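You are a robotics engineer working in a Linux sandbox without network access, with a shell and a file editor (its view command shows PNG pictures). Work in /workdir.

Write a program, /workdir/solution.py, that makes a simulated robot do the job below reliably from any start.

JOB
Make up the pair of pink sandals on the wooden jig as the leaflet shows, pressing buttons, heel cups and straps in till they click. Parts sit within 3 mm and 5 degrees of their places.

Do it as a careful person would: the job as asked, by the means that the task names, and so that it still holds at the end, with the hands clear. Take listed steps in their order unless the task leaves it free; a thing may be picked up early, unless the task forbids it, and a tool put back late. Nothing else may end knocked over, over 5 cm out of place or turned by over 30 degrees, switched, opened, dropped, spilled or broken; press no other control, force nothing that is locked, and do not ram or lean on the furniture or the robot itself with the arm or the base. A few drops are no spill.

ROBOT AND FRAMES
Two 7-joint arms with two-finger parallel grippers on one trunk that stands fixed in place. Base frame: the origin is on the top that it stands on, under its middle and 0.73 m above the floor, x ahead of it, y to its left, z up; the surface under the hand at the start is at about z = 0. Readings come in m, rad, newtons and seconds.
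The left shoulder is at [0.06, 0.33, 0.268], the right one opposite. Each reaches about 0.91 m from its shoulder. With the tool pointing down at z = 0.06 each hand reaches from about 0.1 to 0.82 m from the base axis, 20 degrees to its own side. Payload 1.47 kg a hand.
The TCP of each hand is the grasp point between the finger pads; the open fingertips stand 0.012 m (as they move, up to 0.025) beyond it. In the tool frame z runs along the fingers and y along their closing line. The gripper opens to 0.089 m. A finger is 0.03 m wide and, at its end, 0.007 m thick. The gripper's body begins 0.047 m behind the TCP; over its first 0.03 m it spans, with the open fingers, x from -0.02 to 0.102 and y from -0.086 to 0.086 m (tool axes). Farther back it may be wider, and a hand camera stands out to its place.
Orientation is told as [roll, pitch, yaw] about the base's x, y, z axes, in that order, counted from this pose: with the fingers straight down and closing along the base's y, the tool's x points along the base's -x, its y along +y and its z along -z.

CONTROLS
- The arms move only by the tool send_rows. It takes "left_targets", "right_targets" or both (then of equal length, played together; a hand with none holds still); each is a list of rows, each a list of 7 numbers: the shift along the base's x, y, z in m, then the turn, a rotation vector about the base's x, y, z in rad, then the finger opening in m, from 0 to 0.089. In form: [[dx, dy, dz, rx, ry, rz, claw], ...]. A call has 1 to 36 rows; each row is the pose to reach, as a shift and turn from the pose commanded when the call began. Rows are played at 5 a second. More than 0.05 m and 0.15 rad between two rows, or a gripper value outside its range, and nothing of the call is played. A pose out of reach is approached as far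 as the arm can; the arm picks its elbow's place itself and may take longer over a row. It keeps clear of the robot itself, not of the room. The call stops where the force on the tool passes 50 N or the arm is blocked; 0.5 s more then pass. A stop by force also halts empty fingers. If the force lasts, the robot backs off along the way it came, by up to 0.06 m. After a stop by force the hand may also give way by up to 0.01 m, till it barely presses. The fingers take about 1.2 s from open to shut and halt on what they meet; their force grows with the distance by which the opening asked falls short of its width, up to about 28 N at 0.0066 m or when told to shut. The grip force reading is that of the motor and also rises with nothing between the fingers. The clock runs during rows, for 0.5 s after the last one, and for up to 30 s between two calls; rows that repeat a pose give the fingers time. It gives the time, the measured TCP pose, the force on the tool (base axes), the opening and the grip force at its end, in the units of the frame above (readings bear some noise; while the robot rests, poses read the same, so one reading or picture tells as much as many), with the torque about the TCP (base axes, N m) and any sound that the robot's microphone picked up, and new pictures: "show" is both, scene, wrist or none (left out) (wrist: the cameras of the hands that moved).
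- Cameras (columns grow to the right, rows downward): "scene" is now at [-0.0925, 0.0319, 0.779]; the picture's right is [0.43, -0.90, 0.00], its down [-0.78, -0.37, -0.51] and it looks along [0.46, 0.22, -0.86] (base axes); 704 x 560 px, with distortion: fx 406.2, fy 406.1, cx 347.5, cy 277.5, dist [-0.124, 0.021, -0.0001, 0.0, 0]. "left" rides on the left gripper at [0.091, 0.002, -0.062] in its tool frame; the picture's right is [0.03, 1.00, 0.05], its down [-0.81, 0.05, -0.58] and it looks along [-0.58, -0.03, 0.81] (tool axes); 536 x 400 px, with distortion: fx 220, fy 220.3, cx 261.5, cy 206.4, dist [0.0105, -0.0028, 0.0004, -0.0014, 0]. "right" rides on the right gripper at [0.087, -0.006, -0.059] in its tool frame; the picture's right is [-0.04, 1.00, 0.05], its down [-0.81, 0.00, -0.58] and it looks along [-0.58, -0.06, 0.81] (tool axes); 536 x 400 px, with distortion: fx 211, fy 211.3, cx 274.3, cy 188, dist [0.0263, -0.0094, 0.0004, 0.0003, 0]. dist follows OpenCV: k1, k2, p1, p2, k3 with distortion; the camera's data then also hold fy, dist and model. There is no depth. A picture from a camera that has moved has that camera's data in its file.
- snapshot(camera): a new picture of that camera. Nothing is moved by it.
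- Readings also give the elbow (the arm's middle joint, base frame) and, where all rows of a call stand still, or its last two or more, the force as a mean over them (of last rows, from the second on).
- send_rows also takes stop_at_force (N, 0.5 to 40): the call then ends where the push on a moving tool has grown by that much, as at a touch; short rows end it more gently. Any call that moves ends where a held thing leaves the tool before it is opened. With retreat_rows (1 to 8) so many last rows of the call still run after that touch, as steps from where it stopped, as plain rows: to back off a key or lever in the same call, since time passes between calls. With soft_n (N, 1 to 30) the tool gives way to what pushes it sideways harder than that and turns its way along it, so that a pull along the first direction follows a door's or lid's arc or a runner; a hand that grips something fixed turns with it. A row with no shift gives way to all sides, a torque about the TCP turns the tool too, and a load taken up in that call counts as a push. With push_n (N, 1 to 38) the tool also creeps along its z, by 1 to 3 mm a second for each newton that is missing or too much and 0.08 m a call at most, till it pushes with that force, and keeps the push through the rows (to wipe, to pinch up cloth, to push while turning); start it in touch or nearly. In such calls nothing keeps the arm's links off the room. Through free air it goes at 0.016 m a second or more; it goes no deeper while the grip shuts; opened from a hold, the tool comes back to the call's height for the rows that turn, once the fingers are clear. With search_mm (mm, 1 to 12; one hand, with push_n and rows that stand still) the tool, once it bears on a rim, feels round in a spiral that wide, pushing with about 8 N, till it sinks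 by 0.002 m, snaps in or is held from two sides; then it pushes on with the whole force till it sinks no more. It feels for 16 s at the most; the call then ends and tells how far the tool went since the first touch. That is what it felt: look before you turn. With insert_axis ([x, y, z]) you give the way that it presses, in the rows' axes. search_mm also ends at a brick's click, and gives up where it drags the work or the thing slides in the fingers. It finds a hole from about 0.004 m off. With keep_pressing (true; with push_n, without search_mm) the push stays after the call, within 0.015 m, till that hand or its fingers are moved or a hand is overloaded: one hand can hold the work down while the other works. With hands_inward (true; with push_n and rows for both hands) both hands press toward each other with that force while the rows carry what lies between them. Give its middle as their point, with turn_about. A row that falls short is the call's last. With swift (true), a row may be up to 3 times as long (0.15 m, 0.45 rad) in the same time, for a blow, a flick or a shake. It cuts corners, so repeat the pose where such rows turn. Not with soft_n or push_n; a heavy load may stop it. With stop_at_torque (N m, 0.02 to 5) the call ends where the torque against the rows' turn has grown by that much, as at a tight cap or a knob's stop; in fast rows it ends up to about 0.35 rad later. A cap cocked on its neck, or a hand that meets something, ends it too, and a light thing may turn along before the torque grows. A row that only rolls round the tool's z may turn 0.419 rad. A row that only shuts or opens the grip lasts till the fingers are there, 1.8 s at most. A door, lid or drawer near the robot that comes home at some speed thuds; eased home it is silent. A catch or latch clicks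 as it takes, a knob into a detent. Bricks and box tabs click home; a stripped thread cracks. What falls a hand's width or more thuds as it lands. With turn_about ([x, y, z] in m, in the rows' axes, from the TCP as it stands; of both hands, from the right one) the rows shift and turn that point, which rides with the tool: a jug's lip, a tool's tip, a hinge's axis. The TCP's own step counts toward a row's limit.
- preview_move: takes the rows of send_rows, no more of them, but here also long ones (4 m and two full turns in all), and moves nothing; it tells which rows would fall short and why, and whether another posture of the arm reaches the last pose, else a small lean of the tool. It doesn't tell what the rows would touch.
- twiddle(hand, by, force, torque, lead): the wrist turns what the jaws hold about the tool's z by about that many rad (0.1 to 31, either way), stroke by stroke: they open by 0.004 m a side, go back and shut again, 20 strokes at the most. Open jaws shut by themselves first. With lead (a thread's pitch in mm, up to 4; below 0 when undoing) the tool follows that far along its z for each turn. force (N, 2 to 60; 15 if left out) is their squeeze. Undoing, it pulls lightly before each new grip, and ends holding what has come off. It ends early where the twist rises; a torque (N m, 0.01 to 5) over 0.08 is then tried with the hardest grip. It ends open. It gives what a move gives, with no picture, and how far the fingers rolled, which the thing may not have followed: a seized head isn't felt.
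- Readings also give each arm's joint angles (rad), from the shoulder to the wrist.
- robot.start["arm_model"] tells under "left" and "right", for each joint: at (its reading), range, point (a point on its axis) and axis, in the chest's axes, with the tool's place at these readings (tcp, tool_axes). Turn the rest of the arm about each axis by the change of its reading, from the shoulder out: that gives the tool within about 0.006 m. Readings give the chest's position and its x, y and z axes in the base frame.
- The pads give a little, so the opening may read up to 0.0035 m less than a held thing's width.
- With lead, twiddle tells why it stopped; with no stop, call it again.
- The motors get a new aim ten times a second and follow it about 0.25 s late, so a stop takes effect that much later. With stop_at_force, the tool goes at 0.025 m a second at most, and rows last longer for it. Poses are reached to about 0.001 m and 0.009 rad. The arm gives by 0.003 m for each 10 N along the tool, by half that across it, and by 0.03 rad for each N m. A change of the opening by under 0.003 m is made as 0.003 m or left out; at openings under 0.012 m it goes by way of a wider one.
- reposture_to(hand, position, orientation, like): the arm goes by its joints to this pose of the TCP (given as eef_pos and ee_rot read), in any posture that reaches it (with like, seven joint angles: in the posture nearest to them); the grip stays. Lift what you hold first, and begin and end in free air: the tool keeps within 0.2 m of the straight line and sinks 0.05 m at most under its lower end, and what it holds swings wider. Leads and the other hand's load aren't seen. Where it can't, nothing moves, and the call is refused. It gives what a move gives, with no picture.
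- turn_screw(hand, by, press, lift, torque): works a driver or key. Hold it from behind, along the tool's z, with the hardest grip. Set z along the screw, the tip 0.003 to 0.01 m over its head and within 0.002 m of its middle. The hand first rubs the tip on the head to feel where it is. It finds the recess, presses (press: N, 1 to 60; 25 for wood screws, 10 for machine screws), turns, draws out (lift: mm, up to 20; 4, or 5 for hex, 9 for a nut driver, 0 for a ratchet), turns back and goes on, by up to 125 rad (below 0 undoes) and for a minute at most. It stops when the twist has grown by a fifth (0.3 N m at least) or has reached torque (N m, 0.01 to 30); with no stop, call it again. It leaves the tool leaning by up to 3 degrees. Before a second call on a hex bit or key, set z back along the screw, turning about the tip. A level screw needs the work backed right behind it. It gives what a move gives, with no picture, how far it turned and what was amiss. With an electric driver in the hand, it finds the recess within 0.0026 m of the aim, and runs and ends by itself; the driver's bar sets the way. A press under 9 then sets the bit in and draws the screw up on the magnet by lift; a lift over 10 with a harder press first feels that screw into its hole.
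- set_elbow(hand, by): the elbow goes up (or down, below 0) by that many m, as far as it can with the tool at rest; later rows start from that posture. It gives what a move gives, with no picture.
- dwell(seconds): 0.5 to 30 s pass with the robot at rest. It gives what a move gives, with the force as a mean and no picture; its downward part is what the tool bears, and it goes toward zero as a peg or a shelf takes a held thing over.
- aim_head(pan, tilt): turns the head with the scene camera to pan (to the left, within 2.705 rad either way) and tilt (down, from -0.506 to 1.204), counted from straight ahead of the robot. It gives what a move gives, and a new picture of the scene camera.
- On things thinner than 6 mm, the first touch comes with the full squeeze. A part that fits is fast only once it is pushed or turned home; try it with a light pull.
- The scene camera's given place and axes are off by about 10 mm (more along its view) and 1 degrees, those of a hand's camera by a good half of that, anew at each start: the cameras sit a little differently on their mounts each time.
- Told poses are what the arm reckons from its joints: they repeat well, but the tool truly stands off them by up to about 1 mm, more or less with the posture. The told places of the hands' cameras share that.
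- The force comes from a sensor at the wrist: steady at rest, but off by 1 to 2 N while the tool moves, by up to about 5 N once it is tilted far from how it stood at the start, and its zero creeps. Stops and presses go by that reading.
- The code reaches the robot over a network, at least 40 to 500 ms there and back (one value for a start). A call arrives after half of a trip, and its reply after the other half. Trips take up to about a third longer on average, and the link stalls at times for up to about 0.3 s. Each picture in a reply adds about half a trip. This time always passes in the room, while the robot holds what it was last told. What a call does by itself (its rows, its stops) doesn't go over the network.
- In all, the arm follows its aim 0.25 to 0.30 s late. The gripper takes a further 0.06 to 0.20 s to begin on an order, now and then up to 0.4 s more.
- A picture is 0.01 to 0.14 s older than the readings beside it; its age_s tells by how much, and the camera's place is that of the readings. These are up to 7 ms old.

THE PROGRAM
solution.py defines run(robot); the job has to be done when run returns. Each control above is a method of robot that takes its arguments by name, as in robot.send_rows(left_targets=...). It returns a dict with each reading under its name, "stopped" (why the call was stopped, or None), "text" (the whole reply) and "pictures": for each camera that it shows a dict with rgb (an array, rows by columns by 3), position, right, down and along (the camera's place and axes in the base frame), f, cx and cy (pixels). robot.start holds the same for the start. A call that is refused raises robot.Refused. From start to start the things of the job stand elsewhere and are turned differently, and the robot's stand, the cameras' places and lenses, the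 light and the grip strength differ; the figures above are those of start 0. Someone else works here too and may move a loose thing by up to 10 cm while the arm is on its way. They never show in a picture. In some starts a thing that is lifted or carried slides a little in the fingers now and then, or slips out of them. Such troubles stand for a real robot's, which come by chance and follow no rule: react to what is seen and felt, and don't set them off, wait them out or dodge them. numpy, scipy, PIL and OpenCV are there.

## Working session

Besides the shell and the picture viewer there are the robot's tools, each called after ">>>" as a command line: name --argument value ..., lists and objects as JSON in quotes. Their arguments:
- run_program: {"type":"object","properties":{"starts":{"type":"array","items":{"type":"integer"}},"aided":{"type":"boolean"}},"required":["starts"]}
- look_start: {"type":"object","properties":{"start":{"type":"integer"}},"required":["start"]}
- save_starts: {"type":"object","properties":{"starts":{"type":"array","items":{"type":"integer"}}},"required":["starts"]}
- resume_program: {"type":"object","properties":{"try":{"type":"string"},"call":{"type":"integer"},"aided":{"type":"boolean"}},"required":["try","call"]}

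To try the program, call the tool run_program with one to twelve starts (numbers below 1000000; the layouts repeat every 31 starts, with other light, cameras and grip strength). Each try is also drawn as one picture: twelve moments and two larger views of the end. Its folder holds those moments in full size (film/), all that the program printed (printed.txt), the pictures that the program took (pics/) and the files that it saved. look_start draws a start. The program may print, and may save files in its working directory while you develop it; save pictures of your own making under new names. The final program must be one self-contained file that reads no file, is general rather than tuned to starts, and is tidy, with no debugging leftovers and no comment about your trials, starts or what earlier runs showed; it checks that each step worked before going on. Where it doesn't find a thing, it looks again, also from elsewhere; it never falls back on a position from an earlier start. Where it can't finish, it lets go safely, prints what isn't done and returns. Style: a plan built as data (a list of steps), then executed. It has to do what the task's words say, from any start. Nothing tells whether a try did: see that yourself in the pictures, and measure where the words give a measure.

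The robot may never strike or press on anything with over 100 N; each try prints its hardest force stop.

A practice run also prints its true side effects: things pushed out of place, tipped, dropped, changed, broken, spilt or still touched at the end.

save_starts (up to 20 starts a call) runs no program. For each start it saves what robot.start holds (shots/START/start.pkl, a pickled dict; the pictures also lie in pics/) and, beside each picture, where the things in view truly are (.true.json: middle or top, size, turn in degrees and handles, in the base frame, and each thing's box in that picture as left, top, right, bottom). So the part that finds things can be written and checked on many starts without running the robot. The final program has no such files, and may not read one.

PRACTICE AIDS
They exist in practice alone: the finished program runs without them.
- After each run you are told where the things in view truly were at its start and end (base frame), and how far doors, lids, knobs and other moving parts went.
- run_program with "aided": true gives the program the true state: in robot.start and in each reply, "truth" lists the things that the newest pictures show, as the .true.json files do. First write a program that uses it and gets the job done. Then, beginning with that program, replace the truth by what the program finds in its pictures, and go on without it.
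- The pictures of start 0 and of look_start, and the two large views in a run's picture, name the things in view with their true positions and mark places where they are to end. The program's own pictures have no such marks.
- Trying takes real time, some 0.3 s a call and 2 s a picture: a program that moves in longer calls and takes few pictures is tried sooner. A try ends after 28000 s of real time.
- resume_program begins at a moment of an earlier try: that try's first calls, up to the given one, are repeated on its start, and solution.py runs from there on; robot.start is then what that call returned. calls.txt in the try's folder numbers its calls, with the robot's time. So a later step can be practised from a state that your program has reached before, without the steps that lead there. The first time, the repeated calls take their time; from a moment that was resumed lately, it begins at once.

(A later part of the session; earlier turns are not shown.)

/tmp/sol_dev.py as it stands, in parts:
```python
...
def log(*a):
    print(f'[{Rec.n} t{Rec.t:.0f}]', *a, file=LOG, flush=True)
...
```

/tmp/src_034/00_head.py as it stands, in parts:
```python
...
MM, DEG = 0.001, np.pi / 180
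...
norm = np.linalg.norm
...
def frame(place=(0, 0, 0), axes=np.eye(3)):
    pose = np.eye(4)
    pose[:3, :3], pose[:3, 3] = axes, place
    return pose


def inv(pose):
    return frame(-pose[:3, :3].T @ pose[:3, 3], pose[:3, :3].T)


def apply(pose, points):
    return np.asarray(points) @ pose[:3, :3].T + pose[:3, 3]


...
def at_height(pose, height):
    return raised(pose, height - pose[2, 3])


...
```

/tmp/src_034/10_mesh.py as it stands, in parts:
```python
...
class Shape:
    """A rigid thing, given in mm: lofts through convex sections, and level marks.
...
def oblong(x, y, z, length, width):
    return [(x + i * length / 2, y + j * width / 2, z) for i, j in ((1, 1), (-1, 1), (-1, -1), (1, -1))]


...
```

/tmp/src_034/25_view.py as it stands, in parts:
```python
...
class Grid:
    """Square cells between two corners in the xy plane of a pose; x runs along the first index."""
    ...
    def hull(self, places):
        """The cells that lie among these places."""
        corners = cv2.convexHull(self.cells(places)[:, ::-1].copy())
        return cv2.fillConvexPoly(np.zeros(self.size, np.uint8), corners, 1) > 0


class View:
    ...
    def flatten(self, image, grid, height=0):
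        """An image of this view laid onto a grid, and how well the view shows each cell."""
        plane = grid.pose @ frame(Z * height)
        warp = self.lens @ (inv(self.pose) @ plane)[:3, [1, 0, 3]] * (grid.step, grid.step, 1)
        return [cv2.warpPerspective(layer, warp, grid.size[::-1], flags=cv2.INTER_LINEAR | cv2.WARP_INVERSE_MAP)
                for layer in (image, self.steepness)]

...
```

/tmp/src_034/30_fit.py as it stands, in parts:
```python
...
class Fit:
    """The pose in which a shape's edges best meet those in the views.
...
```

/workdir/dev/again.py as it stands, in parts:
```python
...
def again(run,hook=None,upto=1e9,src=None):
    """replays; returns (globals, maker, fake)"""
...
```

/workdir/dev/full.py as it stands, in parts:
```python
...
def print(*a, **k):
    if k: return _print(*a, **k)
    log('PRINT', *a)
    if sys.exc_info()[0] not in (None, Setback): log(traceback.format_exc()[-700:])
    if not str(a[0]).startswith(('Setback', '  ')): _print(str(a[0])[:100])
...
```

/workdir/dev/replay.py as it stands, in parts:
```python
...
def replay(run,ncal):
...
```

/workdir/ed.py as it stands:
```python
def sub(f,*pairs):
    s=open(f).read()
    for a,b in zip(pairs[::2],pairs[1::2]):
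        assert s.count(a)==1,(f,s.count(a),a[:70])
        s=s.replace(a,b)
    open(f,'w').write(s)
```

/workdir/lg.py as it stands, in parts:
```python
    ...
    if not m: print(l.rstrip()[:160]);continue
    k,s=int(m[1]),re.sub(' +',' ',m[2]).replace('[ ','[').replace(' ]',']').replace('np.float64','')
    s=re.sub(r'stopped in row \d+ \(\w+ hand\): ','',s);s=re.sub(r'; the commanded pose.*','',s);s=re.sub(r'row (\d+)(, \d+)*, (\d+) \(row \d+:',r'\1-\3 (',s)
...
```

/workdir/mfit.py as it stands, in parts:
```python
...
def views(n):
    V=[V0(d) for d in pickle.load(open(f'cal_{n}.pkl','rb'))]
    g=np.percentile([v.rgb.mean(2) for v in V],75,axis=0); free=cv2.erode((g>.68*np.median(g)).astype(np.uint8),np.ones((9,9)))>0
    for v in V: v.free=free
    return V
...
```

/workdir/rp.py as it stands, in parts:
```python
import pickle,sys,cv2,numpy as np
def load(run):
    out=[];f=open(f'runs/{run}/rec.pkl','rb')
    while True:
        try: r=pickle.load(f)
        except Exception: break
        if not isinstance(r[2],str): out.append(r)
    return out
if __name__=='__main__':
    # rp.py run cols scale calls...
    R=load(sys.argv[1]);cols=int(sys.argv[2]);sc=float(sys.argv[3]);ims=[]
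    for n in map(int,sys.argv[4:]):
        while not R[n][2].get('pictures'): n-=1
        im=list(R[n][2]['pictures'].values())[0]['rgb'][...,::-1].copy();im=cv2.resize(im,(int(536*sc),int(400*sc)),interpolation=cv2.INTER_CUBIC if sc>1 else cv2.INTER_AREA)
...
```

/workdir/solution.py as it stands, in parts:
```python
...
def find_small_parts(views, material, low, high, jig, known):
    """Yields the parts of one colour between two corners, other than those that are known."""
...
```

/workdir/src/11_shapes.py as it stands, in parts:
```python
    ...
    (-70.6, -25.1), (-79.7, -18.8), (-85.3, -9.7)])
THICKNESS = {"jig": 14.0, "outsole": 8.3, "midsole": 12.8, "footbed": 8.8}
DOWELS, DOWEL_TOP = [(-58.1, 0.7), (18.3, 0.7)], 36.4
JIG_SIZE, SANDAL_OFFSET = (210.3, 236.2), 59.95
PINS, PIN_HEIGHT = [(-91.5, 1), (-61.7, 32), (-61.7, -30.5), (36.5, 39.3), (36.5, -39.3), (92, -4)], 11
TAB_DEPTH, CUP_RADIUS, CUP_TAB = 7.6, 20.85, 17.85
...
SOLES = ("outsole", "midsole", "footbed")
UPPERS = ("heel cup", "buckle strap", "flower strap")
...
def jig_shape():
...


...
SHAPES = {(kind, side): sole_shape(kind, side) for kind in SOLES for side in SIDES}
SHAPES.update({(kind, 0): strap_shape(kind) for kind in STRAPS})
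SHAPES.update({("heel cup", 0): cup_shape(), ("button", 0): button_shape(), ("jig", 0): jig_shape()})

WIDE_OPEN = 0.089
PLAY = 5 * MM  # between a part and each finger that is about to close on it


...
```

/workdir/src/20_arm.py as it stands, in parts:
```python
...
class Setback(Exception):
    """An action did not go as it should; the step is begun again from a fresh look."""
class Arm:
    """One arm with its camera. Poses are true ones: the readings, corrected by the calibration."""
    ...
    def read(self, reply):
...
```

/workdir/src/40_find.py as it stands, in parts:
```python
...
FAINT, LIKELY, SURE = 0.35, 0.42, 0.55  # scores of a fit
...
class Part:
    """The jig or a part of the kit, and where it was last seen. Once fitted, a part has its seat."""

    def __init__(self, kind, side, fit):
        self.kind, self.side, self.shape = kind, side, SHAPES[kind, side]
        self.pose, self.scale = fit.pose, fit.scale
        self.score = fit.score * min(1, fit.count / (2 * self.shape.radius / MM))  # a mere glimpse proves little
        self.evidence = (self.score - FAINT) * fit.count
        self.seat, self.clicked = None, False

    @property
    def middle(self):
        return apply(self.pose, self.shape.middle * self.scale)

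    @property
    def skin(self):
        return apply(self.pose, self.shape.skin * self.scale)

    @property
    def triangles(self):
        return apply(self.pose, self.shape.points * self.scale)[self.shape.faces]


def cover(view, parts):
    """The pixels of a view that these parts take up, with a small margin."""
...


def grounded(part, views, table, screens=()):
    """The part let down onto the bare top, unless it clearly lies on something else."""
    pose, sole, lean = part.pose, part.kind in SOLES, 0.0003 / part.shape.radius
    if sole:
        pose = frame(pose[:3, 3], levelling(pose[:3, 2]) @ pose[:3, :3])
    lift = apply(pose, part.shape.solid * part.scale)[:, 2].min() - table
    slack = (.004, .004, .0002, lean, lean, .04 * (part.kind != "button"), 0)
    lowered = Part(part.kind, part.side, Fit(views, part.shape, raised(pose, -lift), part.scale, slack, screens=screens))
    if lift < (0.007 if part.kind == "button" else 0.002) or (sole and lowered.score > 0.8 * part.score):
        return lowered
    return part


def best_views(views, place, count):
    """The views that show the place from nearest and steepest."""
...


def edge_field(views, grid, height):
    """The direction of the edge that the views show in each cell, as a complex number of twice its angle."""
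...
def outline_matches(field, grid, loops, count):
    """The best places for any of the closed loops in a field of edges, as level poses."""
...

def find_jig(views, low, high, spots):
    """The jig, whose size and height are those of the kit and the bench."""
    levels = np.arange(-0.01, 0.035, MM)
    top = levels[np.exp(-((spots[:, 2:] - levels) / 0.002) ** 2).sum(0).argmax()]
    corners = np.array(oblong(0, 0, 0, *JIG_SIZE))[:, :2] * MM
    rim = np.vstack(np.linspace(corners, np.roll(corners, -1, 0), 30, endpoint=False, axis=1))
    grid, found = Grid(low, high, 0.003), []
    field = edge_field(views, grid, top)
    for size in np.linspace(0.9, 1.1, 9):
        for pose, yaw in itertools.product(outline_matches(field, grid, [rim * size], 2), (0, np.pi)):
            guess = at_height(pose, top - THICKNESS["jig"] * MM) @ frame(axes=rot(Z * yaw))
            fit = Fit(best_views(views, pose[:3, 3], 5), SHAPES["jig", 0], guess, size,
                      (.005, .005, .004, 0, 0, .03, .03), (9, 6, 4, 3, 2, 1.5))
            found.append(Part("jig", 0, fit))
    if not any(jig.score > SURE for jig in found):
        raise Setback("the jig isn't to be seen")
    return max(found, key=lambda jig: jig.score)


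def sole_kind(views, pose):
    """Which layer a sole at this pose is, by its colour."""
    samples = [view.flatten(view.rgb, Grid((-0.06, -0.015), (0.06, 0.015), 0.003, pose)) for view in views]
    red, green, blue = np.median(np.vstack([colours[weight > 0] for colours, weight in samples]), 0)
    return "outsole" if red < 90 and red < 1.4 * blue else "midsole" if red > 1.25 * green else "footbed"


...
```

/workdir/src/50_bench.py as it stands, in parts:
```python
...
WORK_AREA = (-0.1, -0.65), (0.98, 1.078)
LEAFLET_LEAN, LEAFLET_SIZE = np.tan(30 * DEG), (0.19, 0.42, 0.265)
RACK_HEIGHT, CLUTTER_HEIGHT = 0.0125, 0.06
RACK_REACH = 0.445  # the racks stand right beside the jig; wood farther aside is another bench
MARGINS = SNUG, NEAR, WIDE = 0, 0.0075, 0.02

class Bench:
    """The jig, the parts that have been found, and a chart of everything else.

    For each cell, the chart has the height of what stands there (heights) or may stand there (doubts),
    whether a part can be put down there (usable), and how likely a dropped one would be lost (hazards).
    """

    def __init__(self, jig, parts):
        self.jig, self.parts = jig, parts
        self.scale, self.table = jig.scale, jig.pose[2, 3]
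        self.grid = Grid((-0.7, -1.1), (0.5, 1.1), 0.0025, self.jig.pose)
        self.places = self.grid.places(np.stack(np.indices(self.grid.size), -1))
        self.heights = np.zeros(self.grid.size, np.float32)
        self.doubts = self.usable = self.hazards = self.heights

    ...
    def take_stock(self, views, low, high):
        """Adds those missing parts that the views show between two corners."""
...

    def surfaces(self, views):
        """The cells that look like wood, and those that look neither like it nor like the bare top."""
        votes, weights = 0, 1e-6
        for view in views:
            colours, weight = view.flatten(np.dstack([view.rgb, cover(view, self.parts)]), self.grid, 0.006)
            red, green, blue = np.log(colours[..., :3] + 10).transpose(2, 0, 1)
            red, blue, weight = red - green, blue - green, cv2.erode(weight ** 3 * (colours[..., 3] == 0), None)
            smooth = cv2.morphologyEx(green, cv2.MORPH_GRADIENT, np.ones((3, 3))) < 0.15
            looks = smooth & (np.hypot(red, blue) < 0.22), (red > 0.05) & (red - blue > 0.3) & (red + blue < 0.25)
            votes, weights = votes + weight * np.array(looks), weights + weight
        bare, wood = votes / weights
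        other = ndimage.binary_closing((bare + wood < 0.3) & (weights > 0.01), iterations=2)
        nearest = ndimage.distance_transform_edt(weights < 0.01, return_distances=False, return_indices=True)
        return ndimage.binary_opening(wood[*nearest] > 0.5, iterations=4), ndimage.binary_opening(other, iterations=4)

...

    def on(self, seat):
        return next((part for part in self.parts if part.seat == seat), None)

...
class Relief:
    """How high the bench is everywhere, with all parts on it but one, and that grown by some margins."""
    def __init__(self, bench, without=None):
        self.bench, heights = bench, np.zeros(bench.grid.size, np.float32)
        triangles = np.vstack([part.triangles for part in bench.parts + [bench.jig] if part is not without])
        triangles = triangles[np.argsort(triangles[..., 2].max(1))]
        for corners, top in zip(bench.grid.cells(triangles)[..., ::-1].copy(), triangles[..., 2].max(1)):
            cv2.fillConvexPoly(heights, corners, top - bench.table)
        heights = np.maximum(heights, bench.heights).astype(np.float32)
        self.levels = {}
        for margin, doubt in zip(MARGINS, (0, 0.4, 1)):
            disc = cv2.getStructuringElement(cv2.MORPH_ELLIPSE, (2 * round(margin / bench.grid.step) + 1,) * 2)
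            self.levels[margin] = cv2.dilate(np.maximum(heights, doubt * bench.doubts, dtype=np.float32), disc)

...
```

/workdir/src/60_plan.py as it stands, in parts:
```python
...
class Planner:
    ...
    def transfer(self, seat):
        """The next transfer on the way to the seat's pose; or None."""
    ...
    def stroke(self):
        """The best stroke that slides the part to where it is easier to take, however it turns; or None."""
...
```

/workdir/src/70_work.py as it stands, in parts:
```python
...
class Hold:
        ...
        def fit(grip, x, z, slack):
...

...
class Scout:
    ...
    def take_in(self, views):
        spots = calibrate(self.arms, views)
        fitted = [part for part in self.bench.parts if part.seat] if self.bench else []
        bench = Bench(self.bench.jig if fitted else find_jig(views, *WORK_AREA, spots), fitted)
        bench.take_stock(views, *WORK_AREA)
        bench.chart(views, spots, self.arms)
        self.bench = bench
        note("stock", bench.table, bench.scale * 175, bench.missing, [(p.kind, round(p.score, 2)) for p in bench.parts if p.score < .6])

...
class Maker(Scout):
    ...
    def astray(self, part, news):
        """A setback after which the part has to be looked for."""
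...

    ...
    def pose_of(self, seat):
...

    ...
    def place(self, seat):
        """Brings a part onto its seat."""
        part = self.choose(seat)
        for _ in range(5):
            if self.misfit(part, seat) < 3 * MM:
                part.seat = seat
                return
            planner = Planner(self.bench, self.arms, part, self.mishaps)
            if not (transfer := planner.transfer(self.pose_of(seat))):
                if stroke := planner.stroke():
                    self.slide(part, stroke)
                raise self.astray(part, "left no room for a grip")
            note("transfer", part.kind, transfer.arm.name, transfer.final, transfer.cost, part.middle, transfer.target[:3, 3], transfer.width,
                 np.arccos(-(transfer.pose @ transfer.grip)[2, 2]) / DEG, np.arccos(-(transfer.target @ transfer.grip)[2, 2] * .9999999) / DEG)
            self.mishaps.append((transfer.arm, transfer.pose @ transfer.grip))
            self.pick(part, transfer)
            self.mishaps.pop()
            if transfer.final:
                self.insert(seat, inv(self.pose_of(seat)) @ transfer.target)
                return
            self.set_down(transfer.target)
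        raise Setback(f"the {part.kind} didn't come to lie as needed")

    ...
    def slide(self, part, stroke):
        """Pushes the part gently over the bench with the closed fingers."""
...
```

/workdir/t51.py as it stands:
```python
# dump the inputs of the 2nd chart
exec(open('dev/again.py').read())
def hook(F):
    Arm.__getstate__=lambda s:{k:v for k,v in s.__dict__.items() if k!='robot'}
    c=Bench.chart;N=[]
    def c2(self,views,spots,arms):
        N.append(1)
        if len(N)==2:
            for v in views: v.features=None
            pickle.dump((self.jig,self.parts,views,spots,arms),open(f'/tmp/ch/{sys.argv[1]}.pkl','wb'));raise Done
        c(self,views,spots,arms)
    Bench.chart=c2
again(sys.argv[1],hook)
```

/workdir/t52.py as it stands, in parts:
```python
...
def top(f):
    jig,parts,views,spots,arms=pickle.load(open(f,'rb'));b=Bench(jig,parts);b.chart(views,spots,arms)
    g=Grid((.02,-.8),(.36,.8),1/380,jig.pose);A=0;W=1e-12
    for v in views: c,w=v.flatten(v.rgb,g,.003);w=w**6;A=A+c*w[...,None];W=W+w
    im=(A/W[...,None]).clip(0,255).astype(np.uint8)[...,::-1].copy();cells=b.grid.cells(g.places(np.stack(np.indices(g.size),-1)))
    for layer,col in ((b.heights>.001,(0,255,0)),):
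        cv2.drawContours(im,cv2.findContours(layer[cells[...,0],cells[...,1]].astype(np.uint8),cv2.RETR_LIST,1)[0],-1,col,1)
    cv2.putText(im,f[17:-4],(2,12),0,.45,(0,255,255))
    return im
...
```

View /workdir/v/a.png

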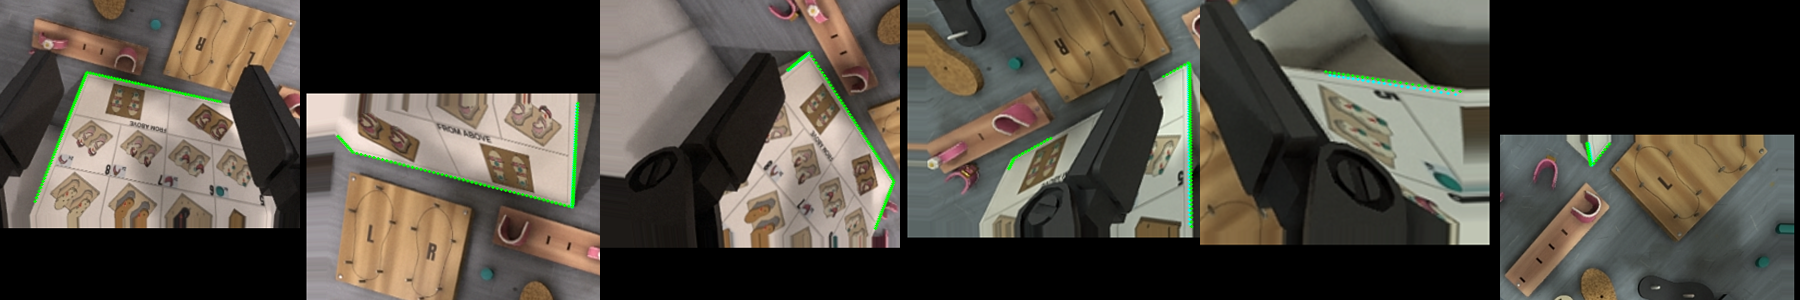

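```bash
cd /workdir && python - <<'E'
from ed import sub
sub('src/11_shapes.py','THICKNESS = {"jig": 14.0, ','THICKNESS = {"jig": 14.0, "rack": 12.6, ','JIG_SIZE, SANDAL_OFFSET = (210.3, 236.2), 59.95\n','''JIG_SIZE, RACK_SIZE, SANDAL_OFFSET = (210.3, 236.2), (71.6, 266.5), 59.95
LEAFLET_SIZE = 147, 415, 269  # how far it leans back, its width and its height
''','''("jig", 0): jig_shape()})
''','''("jig", 0): jig_shape()})
SHAPES["rack", 0] = Shape([("wood", [oblong(0, 0, z, *RACK_SIZE) for z in (0, THICKNESS["rack"])])])
SHAPES["leaflet", 0] = Shape([("white", [oblong(x + 2, 0, z, 4, LEAFLET_SIZE[1])
                                         for x, z in ((0, 0), LEAFLET_SIZE[::2])])])
''')
sub('src/40_find.py','''def find_jig(''','''def board_rim(size):
    corners = np.array(oblong(0, 0, 0, *size))[:, :2] * MM
    sides = zip(corners, np.roll(corners, -1, 0))
    return np.vstack([np.linspace(a, b, round(norm(b - a) / 0.007), endpoint=False) for a, b in sides])


def find_jig(''','''    corners = np.array(oblong(0, 0, 0, *JIG_SIZE))[:, :2] * MM
    rim = np.vstack(np.linspace(corners, np.roll(corners, -1, 0), 30, endpoint=False, axis=1))
''','','[rim * size]','[board_rim(JIG_SIZE) * size]','''def sole_kind(''','''def find_racks(views, jig):
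    """The racks on either side of the jig."""
    racks = []
    for side in SIDES:
        middle = apply(jig.pose, 0.3 * side * Y)[:2]
        grid = Grid(middle - 0.25, middle + 0.25, 0.003)
        field = edge_field(views, grid, jig.pose[2, 3] + THICKNESS["rack"] * MM)
        fits = [Fit(best_views(views, pose[:3, 3], 6), SHAPES["rack", 0], at_height(pose, jig.pose[2, 3]), jig.scale,
                    (.008, .008, .0005, 0, 0, .03, 0), (9, 6, 4, 2.5, 1.5))
                for pose in outline_matches(field, grid, [board_rim(RACK_SIZE) * jig.scale], 4)]
        racks += sorted((fit for fit in fits if fit.score > FAINT), key=lambda fit: fit.score)[-1:]
    return [Part("rack", 0, fit) for fit in racks]


def find_leaflet(views, jig):
    """The leaflet that leans behind the jig."""
    fits = [Fit(views[:12], SHAPES["leaflet", 0], jig.pose @ frame((0.65 * JIG_SIZE[0] * MM, aside, 0)), size,
                (.01, .02, 0, 0, .005, .03, .03), (12, 9, 6, 4, 2.5))
            for aside in np.linspace(-0.15, 0.15, 13) for size in (0.96, 1.04)]
    if (fit := max(fits, key=lambda fit: fit.score)).score < FAINT:
        raise Setback("the leaflet isn't to be seen")
    return Part("leaflet", 0, fit)


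def sole_kind(''','"""The jig or a part of the kit, and where','"""A part of the kit or of the bench, and where')
s=open('src/50_bench.py').read()
a=s.index('    def surfaces');b=s.index('    def on(self')
s=s[:a]+'''    def clutter(self, views, known):
        """The cells that don't look like the bare top, although none of the known things is in the way."""
        votes, weights = 0, 1e-6
        for view in views:
            colours, weight = view.flatten(np.dstack([view.rgb, cover(view, known)]), self.grid, 0.006)
            red, green, blue = np.log(colours[..., :3] + 10).transpose(2, 0, 1)
            weight = cv2.erode(weight ** 3 * (colours[..., 3] == 0), None)
            smooth = cv2.morphologyEx(green, cv2.MORPH_GRADIENT, np.ones((3, 3))) < 0.15
            votes, weights = votes + weight * smooth * (np.hypot(red - green, blue - green) < 0.22), weights + weight
        strange = ndimage.binary_closing((votes / weights < 0.3) & (weights > 0.01), iterations=2)
        return ndimage.binary_opening(strange, iterations=4)

    def chart(self, views, arms):
        """Charts the racks, other loose things, and the leaflets that lean in a row against the wall."""
        self.racks, leaflet = find_racks(views, self.jig), find_leaflet(views, self.jig)
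        clutter = self.clutter(views, self.parts + self.racks + [self.jig, leaflet])
        for part in self.parts + self.racks:
            clutter &= ~self.grid.hull(part.skin)
        depth, width, top = np.multiply(LEAFLET_SIZE, MM * leaflet.scale)
        x, y, _ = apply(inv(leaflet.pose), self.places).transpose(2, 0, 1)
        own = (x / depth).clip(0, 1) * top * (abs(y) < width / 2 + self.grid.step)
        x, y, _ = apply(inv(self.jig.pose), self.places).transpose(2, 0, 1)
        x -= (inv(self.jig.pose) @ leaflet.pose)[0, 3]
        middles = np.array([part.middle for part in self.parts + [self.jig]])
        spread = abs(apply(inv(self.jig.pose), middles)[:, 1]).max() + 0.1
        others = (x / depth).clip(0, 1) * top * (abs(y) > spread)
        self.heights = np.maximum.reduce([own, others, (x > depth + WALL_GAP) | (abs(y) > abs(y).max() - 0.01)])
        self.doubts = CLUTTER_HEIGHT * clutter
        self.hazards = ndimage.gaussian_filter(1.0 * ((x > 0) | clutter | (abs(y) > spread)), 0.075 / self.grid.step)
        self.usable = self.grid.hull(np.vstack([middles] + [arm.shoulder for arm in arms])) & (abs(y) < spread - 0.1)

'''+s[b:]
open('src/50_bench.py','w').write(s)
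sub('src/50_bench.py','''LEAFLET_LEAN, LEAFLET_SIZE = np.tan(30 * DEG), (0.19, 0.42, 0.265)
RACK_HEIGHT, CLUTTER_HEIGHT = 0.0125, 0.06
RACK_REACH = 0.445  # the racks stand right beside the jig; wood farther aside is another bench
''','''WALL_GAP, CLUTTER_HEIGHT = 0.045, 0.06
''','self.jig, self.parts = jig, parts','self.jig, self.parts, self.racks = jig, parts, []','for part in bench.parts + [bench.jig] if part is not without]','for part in [bench.jig, *bench.racks, *bench.parts]\n                               if part is not without]','"""The jig, the parts that','"""The jig, the racks, the parts that')
sub('src/70_work.py','bench.chart(views, spots, self.arms)','bench.chart(views, self.arms)')
sub('t52.py','b.chart(views,spots,arms)','b.chart(views,arms);print(f[17:-4],[(round(r.score,2),*(apply(inv(jig.pose),r.middle)[:2]*1000).round()) for r in b.racks if r.score<.6 or abs(abs(apply(inv(jig.pose),r.middle)[1])-.283)>.003],len(b.racks),end="; ")','((b.heights>.001,(0,255,0)),)','((Relief(b).levels[SNUG]>.001,(0,255,0)),(b.doubts>0,(0,0,255)))','(.02,-.8),(.36,.8),1/380','(-.16,-.7),(.36,.7),1/320','cols=3','cols=4')
E
OMP_NUM_THREADS=1 python t52.py '03[46]*' '024*9[59]' '032*' | sed 's/np.float64//g'
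```

```text
106 [] 2; 107 [] 2; 108 [] 2; 109 [] 2; 110 [] 2; 111 [] 2; 112 [] 2; 113 [] 2; 114 [] 2; 115 [] 2; 116 [] 2; 95 [] 2; 99 [] 2; 102 [] 2; 103 [] 2; 104 [] 2; 
```

View /workdir/v/a.png

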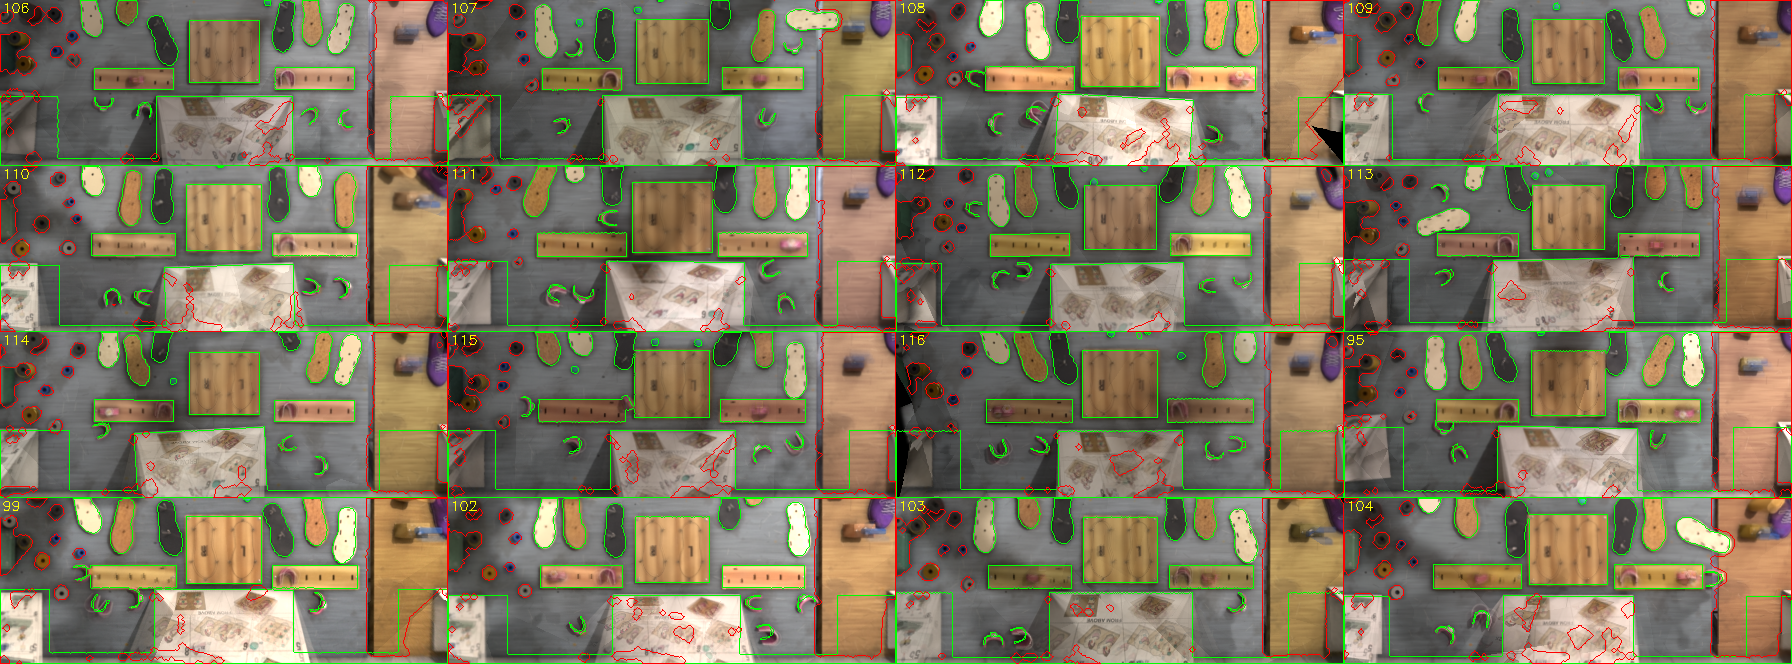

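```bash
cd /workdir && python - <<'E'
from ed import sub
sub('src/50_bench.py','self.doubts = CLUTTER_HEIGHT * clutter','self.doubts = CLUTTER_HEIGHT * clutter * (own == 0)')
sub('src/70_work.py','''            if not (transfer := planner.transfer(self.pose_of(seat))):
                if stroke := planner.stroke():
                    self.slide(part, stroke)
                raise self.astray(part, "left no room for a grip")
''','''            transfer = planner.transfer(self.pose_of(seat))
            failures = sum(norm(tool[:3, 3] - part.middle) < 0.08 for _, tool in self.mishaps)
            if (not transfer or failures % 4 == 3) and (stroke := planner.stroke()):
                self.slide(part, stroke)
                raise self.astray(part, "had to be pushed into the open")
            if not transfer:
                raise self.astray(part, "leaves no room for a grip")
''')
E
python lg.py 036_start111 355 392 | grep -v route | cut -c1-140 | grep -v "^ \|^$"; echo; python lg.py 036_start114 328 358 | grep -v route| cut -c1-140; echo; python lg.py 036_start116 366 406 | grep -v route | cut -c1-140
```

```text
357 confirm footbed 0.756 292 [-0.19 0.37 0.04 0.04 0.89 -1.48] vs truth [-0.73 0.17 0.67] 0
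357 seated 1.692 [0.01 0.21 1.57 0.04 0.89 -6.1]
357 ===== place the button of the left sandal
357 transfer button left False 4.468 [0.03 0.21 -0.] [0.18 0.08 -0.01] 0.024 45.277 45.0
358  > left hand would fall short: row 25 (row 25: the arm would meet the robot's body; short by 0.03 m and 0.105 rad; another posture of th
359  > left hand would fall short: row 22 (row 22: the arm would meet the robot's body; short by 0.009 m and 0.07 rad; another posture of th
361 REFUSED reposture_to it found no way there; nothing moved
361 PRINT Setback: it found no way there; nothing moved
361 elf.read(self.robot.reposture_to(hand=self.name, position=goal[:3, 3].tolist(),
Refused: it found no way there; nothing moved
361 ===== place the button of the left sandal
361 transfer button left False 5.299 [0.03 0.21 -0.] [0.29 -0.06 -0.01] 0.024 45.277 45.0
363  > left hand would fall short: row 28 (row 28: the arm would meet the robot's body; short by 0.016 m and 0.0 rad; another posture of the
364  > left hand would fall short: row 26 (row 26: the arm would meet the robot's body; short by 0.009 m and 0.017 rad; another posture of t
370 confirm button 0.891 28 [1.13 -0.44 0.05 -0.08 0.21 -0.] vs truth [0.4 0.46 -0.44] 0
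374 down [-0.06 -0.05 0.45 5.57 0.34 6.24] [-0.1 -0.4 0.5]
376 grip 24.22 15.8 [0. -0.4 0.2]
376 PRINT Setback: the fingers didn't close on the button
386  > left hand out of reach, approached as far as the arm can: row 1
390 ===== place the button of the left sandal
390 transfer button left False 3.402 [-0.04 0.21 -0.] [0.29 -0.06 -0.01] 0.024 30.032 30.0

333 confirm button 0.83 29 [-0.02 -0.32 0.01 0.03 -0.08 0.] vs truth [-0.25 -0.1 0.35] 0
337 down [0.34 0.5 0.35 -0.93 -1.8 -2.43] [0.4 -0.2 0.1]
339 grip 21.49 13.9 [0.4 -0.2 0.]
339 PRINT Setback: the fingers didn't close on the button
354 ===== place the button of the left sandal
354 transfer button right True 2.226 [0.13 0.17 -0.] [0.34 0.2 0.03] 0.021 0.996 0.038
357 confirm button 0.695 28 [-0.34 0.46 0.01 0.06 -0.01 -0.] vs truth [-0.24 0.29 0.46] 0

367  > heard: snap
367 press [-0.03 -0.57 -1.03] [0.9 2.5 26.9]
368 ===== place the button of the left sandal
368 transfer button right True 1.513 [0.22 0.07 -0.] [0.41 0.06 0.04] 0.023 0.067 0.079
371 confirm button 0.98 17 [0.43 -0. 0.01 -0.06 -0.03 0.] vs truth [-0.42 -0.31 1.35] 0
371 PRINT Setback: the button wasn't where it was expected
383 ===== place the button of the left sandal
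383 transfer button left False 5.569 [0.24 0.04 0.04] [0.23 -0.12 0.] 0.023 0.742 15.0
388 confirm button 0.402 23 [-4.82 2.39 0.05 -0.35 -0.2 0.] vs truth [11.88 -24.29 42.5] 0
388 PRINT Setback: the button wasn't where it was expected
401 ===== place the button of the left sandal
401 transfer button left True 1.331 [0.22 0.07 -0.] [0.41 0.06 0.04] 0.023 0.456 0.079
404 confirm button 0.659 27 [-0.08 -0.01 -0. 0.16 -0.13 0.] vs truth [-0.73 -0.06 0.97] 0
```

```bash
cd /workdir && cat > t54.py <<'E'
# dump the inputs of all seeks of a run
exec(open('dev/again.py').read())
def hook(F):
    Arm.__getstate__=lambda s:{k:v for k,v in s.__dict__.items() if k!='robot'}
    ts=Bench.take_stock
    def t2(self,views,lo,hi):
        T=[k for r in F.R[max(0,F.i-12):F.i+1] if r[0]=='snapshot' for k in r[2].get('truth',[])]
        if len(views)<7: pickle.dump((self.jig,self.parts,views,lo,hi,T),open(f'/tmp/sk/{sys.argv[1]}_{F.n}.pkl','wb'))
        ts(self,views,lo,hi)
    Bench.take_stock=t2
again(sys.argv[1],hook)
E
mkdir -p /tmp/sk; (ls -d runs/036_start{111,114,115,116} runs/034_start{110,109,106} runs/035_start141 | xargs -n1 basename | OMP_NUM_THREADS=1 timeout 570 xargs -P2 -n1 python t54.py) 2>&1 | grep -v "Setback\|Both\|Not done" | tail -3; ls /tmp/sk | wc -l
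```

```text
DIVERGED at 361 set_elbow reposture_to
37
```

```bash
cd /workdir && cat > t55.py <<'E'
exec(open('dev/replay.py').read())
def note(*a,**k): pass
for f in sorted(glob.glob('/tmp/sk/'+(sys.argv[2] if len(sys.argv)>2 else '*')+'.pkl'))[int(sys.argv[1])::2]:
    jig,parts,views,lo,hi,T=pickle.load(open(f,'rb'));t=time.time();old=list(parts)
    b=Bench(jig,parts);b.take_stock(views,lo,hi)
    for p in b.parts:
        if p not in old:
            e=min([p.middle-k['centre'] for k in T if p.kind in k['name']],key=norm,default=np.ones(3))
            print((f'\n{f[17:-4]} {len(views)} {p.kind} {(e*1000).round(1)} ' if norm(e)>.003 else '')+f'{p.score:.2f}',end=' ',flush=True)
    if b.missing: print('\n',f,b.missing)
E
(OMP_NUM_THREADS=1 python t55.py 0 > /tmp/o0 &); OMP_NUM_THREADS=1 timeout 560 python t55.py 1; sleep 15; cat /tmp/o0
```

```text
0.75 
110_613 2 buckle strap [-1.2 -0.7 10.1] 0.59 
110_629 2 buckle strap [-0.6 -0.4  8.2] 0.62 
110_645 2 buckle strap [-0.6 -0.4  7.5] 0.61 
110_661 2 buckle strap [-0.1  0.   5.4] 0.65 
110_677 2 buckle strap [-1.1 -0.8  9.7] 0.60 0.70 0.70 
141_787 2 flower strap [-0.3 -0.8  3.1] 0.70 0.61 0.78 0.82 0.82 0.83 0.83 0.84 0.55 0.72 0.72 
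110_605 2 buckle strap [0.2 0.4 4.2] 0.64 
110_621 2 buckle strap [-0.6 -0.1  8.2] 0.63 
110_637 2 buckle strap [0.4 0.1 4.6] 0.66 
110_653 2 buckle strap [-1.1 -0.6 10.4] 0.61 
110_669 2 buckle strap [0.3 0.2 4.3] 0.64 0.68 0.82 0.68 0.61 0.75 0.63 0.82 0.82 0.83 0.82 0.83 0.72 0.73 
```

```bash
cd /workdir && ls /tmp/sk | grep 116; python - <<'E'
from ed import sub
sub('src/40_find.py','''    if lift < (0.007 if part.kind == "button" else 0.002) or (sole and lowered.score > 0.8 * part.score):
        return lowered
    return part
''','''    racked = part.kind in UPPERS and pose[2, 2] > 0.98
    if lift < (0.007 if part.kind == "button" else 0.002) or (lowered.score > 0.8 * part.score and not racked):
        return lowered
    return part
''','''    pose, sole, lean = part.pose, part.kind in SOLES, 0.0003 / part.shape.radius
    if sole:''','''    pose, lean = part.pose, 0.0003 / part.shape.radius
    if part.kind in SOLES:''')
E
(OMP_NUM_THREADS=1 python t55.py 0 '*11[06]_*' > /tmp/o0 &); OMP_NUM_THREADS=1 timeout 560 python t55.py 1 '*11[06]_*'; sleep 15; cat /tmp/o0
```

```text
036_start116_383.pkl
036_start116_401.pkl
0.67 0.67 0.65 0.69 0.65 0.73 0.66 0.68 0.65 0.65 0.66 0.72 
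```

```bash
cd /workdir && cat > /tmp/q.py <<'E'
exec(open('dev/replay.py').read())
def note(*a,**k): pass
for old in (0,1):
  if old: exec(open('runs/036_start116/solution.py').read().split('\n\nimport pickle, time, traceback')[0])
  jig,parts,views,lo,hi,T=pickle.load(open('/tmp/sk/036_start116_383.pkl','rb'))
  print([(p.middle.round(3),bool(p.seat)) for p in parts if p.kind=='button'],len(views))
  for p in find_small_parts(views,'teal',lo,hi,jig,parts): print(p.middle*1000,p.score,p.evidence/(p.score-.35))
print({tuple(k['centre']) for k in T if 'button' in k['name']})
E
OMP_NUM_THREADS=1 python /tmp/q.py 2>&1 | tail -12 || true; cp /tmp/q.py t56.py; OMP_NUM_THREADS=1 python t56.py
```

```text
[(array([ 0.24, -0.04, -0.  ]), False), (array([0.33, 0.05, 0.04]), True), (array([0.24, 0.04, 0.04]), False)] 3
[204.32 -43.72  -2.99] 0.7199418796113786 70.0
[223.44  68.45  -3.09] 0.6464861387798297 42.0
[(array([ 0.24, -0.04, -0.  ]), False), (array([0.33, 0.05, 0.04]), True), (array([0.24, 0.04, 0.04]), False)] 3
[204.32 -43.72  -2.99] 0.7199418796113786 70.0
[223.44  68.45  -3.09] 0.6464861387798297 42.0
{(0.205, -0.043, -0.004), (0.244, -0.044, -0.004), (0.224, 0.069, -0.004), (0.331, 0.054, 0.042)}
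[(array([ 0.24, -0.04, -0.  ]), False), (array([0.33, 0.05, 0.04]), True), (array([0.24, 0.04, 0.04]), False)] 3
[204.32 -43.72  -2.99] 0.7199418796113786 70.0
[223.44  68.45  -3.09] 0.6464861387798297 42.0
[(array([ 0.24, -0.04, -0.  ]), False), (array([0.33, 0.05, 0.04]), True), (array([0.24, 0.04, 0.04]), False)] 3
[204.32 -43.72  -2.99] 0.7199418796113786 70.0
[223.44  68.45  -3.09] 0.6464861387798297 42.0
{(0.205, -0.043, -0.004), (0.244, -0.044, -0.004), (0.224, 0.069, -0.004), (0.331, 0.054, 0.042)}
```

```bash
cd /workdir && ls && wc -l src/*
```

```text
ba.py
build.py
c.py
dev
ed.py
lg.py
log.txt
lst.py
mfit.py
mos.py
pics
rect.py
rp.py
rps.py
runs
shots
solution.py
src
st.py
start0
t1.py
t10.py
t11.py
t12.py
t13.py
t14.py
t15.py
t16.py
t17.py
t18.py
t19.py
t2.py
t20.py
t21.py
t22.py
t23.py
t24.py
t25.py
t25b.py
t26.py
t27.py
t28.py
t29.py
t3.py
t30.py
t31.py
t32.py
t33.py
t34.py
t35.py
t36.py
t37.py
t38.py
t39.py
t4.py
t40.py
t41.py
t42.py
t43.py
t44.py
t45.py
t45b.py
t46.py
t47.py
t48.py
t49.py
t5.py
t50.py
t51.py
t52.py
t53.py
t54.py
t55.py
t56.py
t6.py
t7.py
t8.py
t9.py
v
xlib.py
    82 src/00_head.py
    69 src/10_mesh.py
   136 src/11_shapes.py
   246 src/20_arm.py
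   175 src/25_view.py
   127 src/30_fit.py
   277 src/40_find.py
   141 src/50_bench.py
   218 src/60_plan.py
   453 src/70_work.py
    50 src/90_run.py
  1974 total
```

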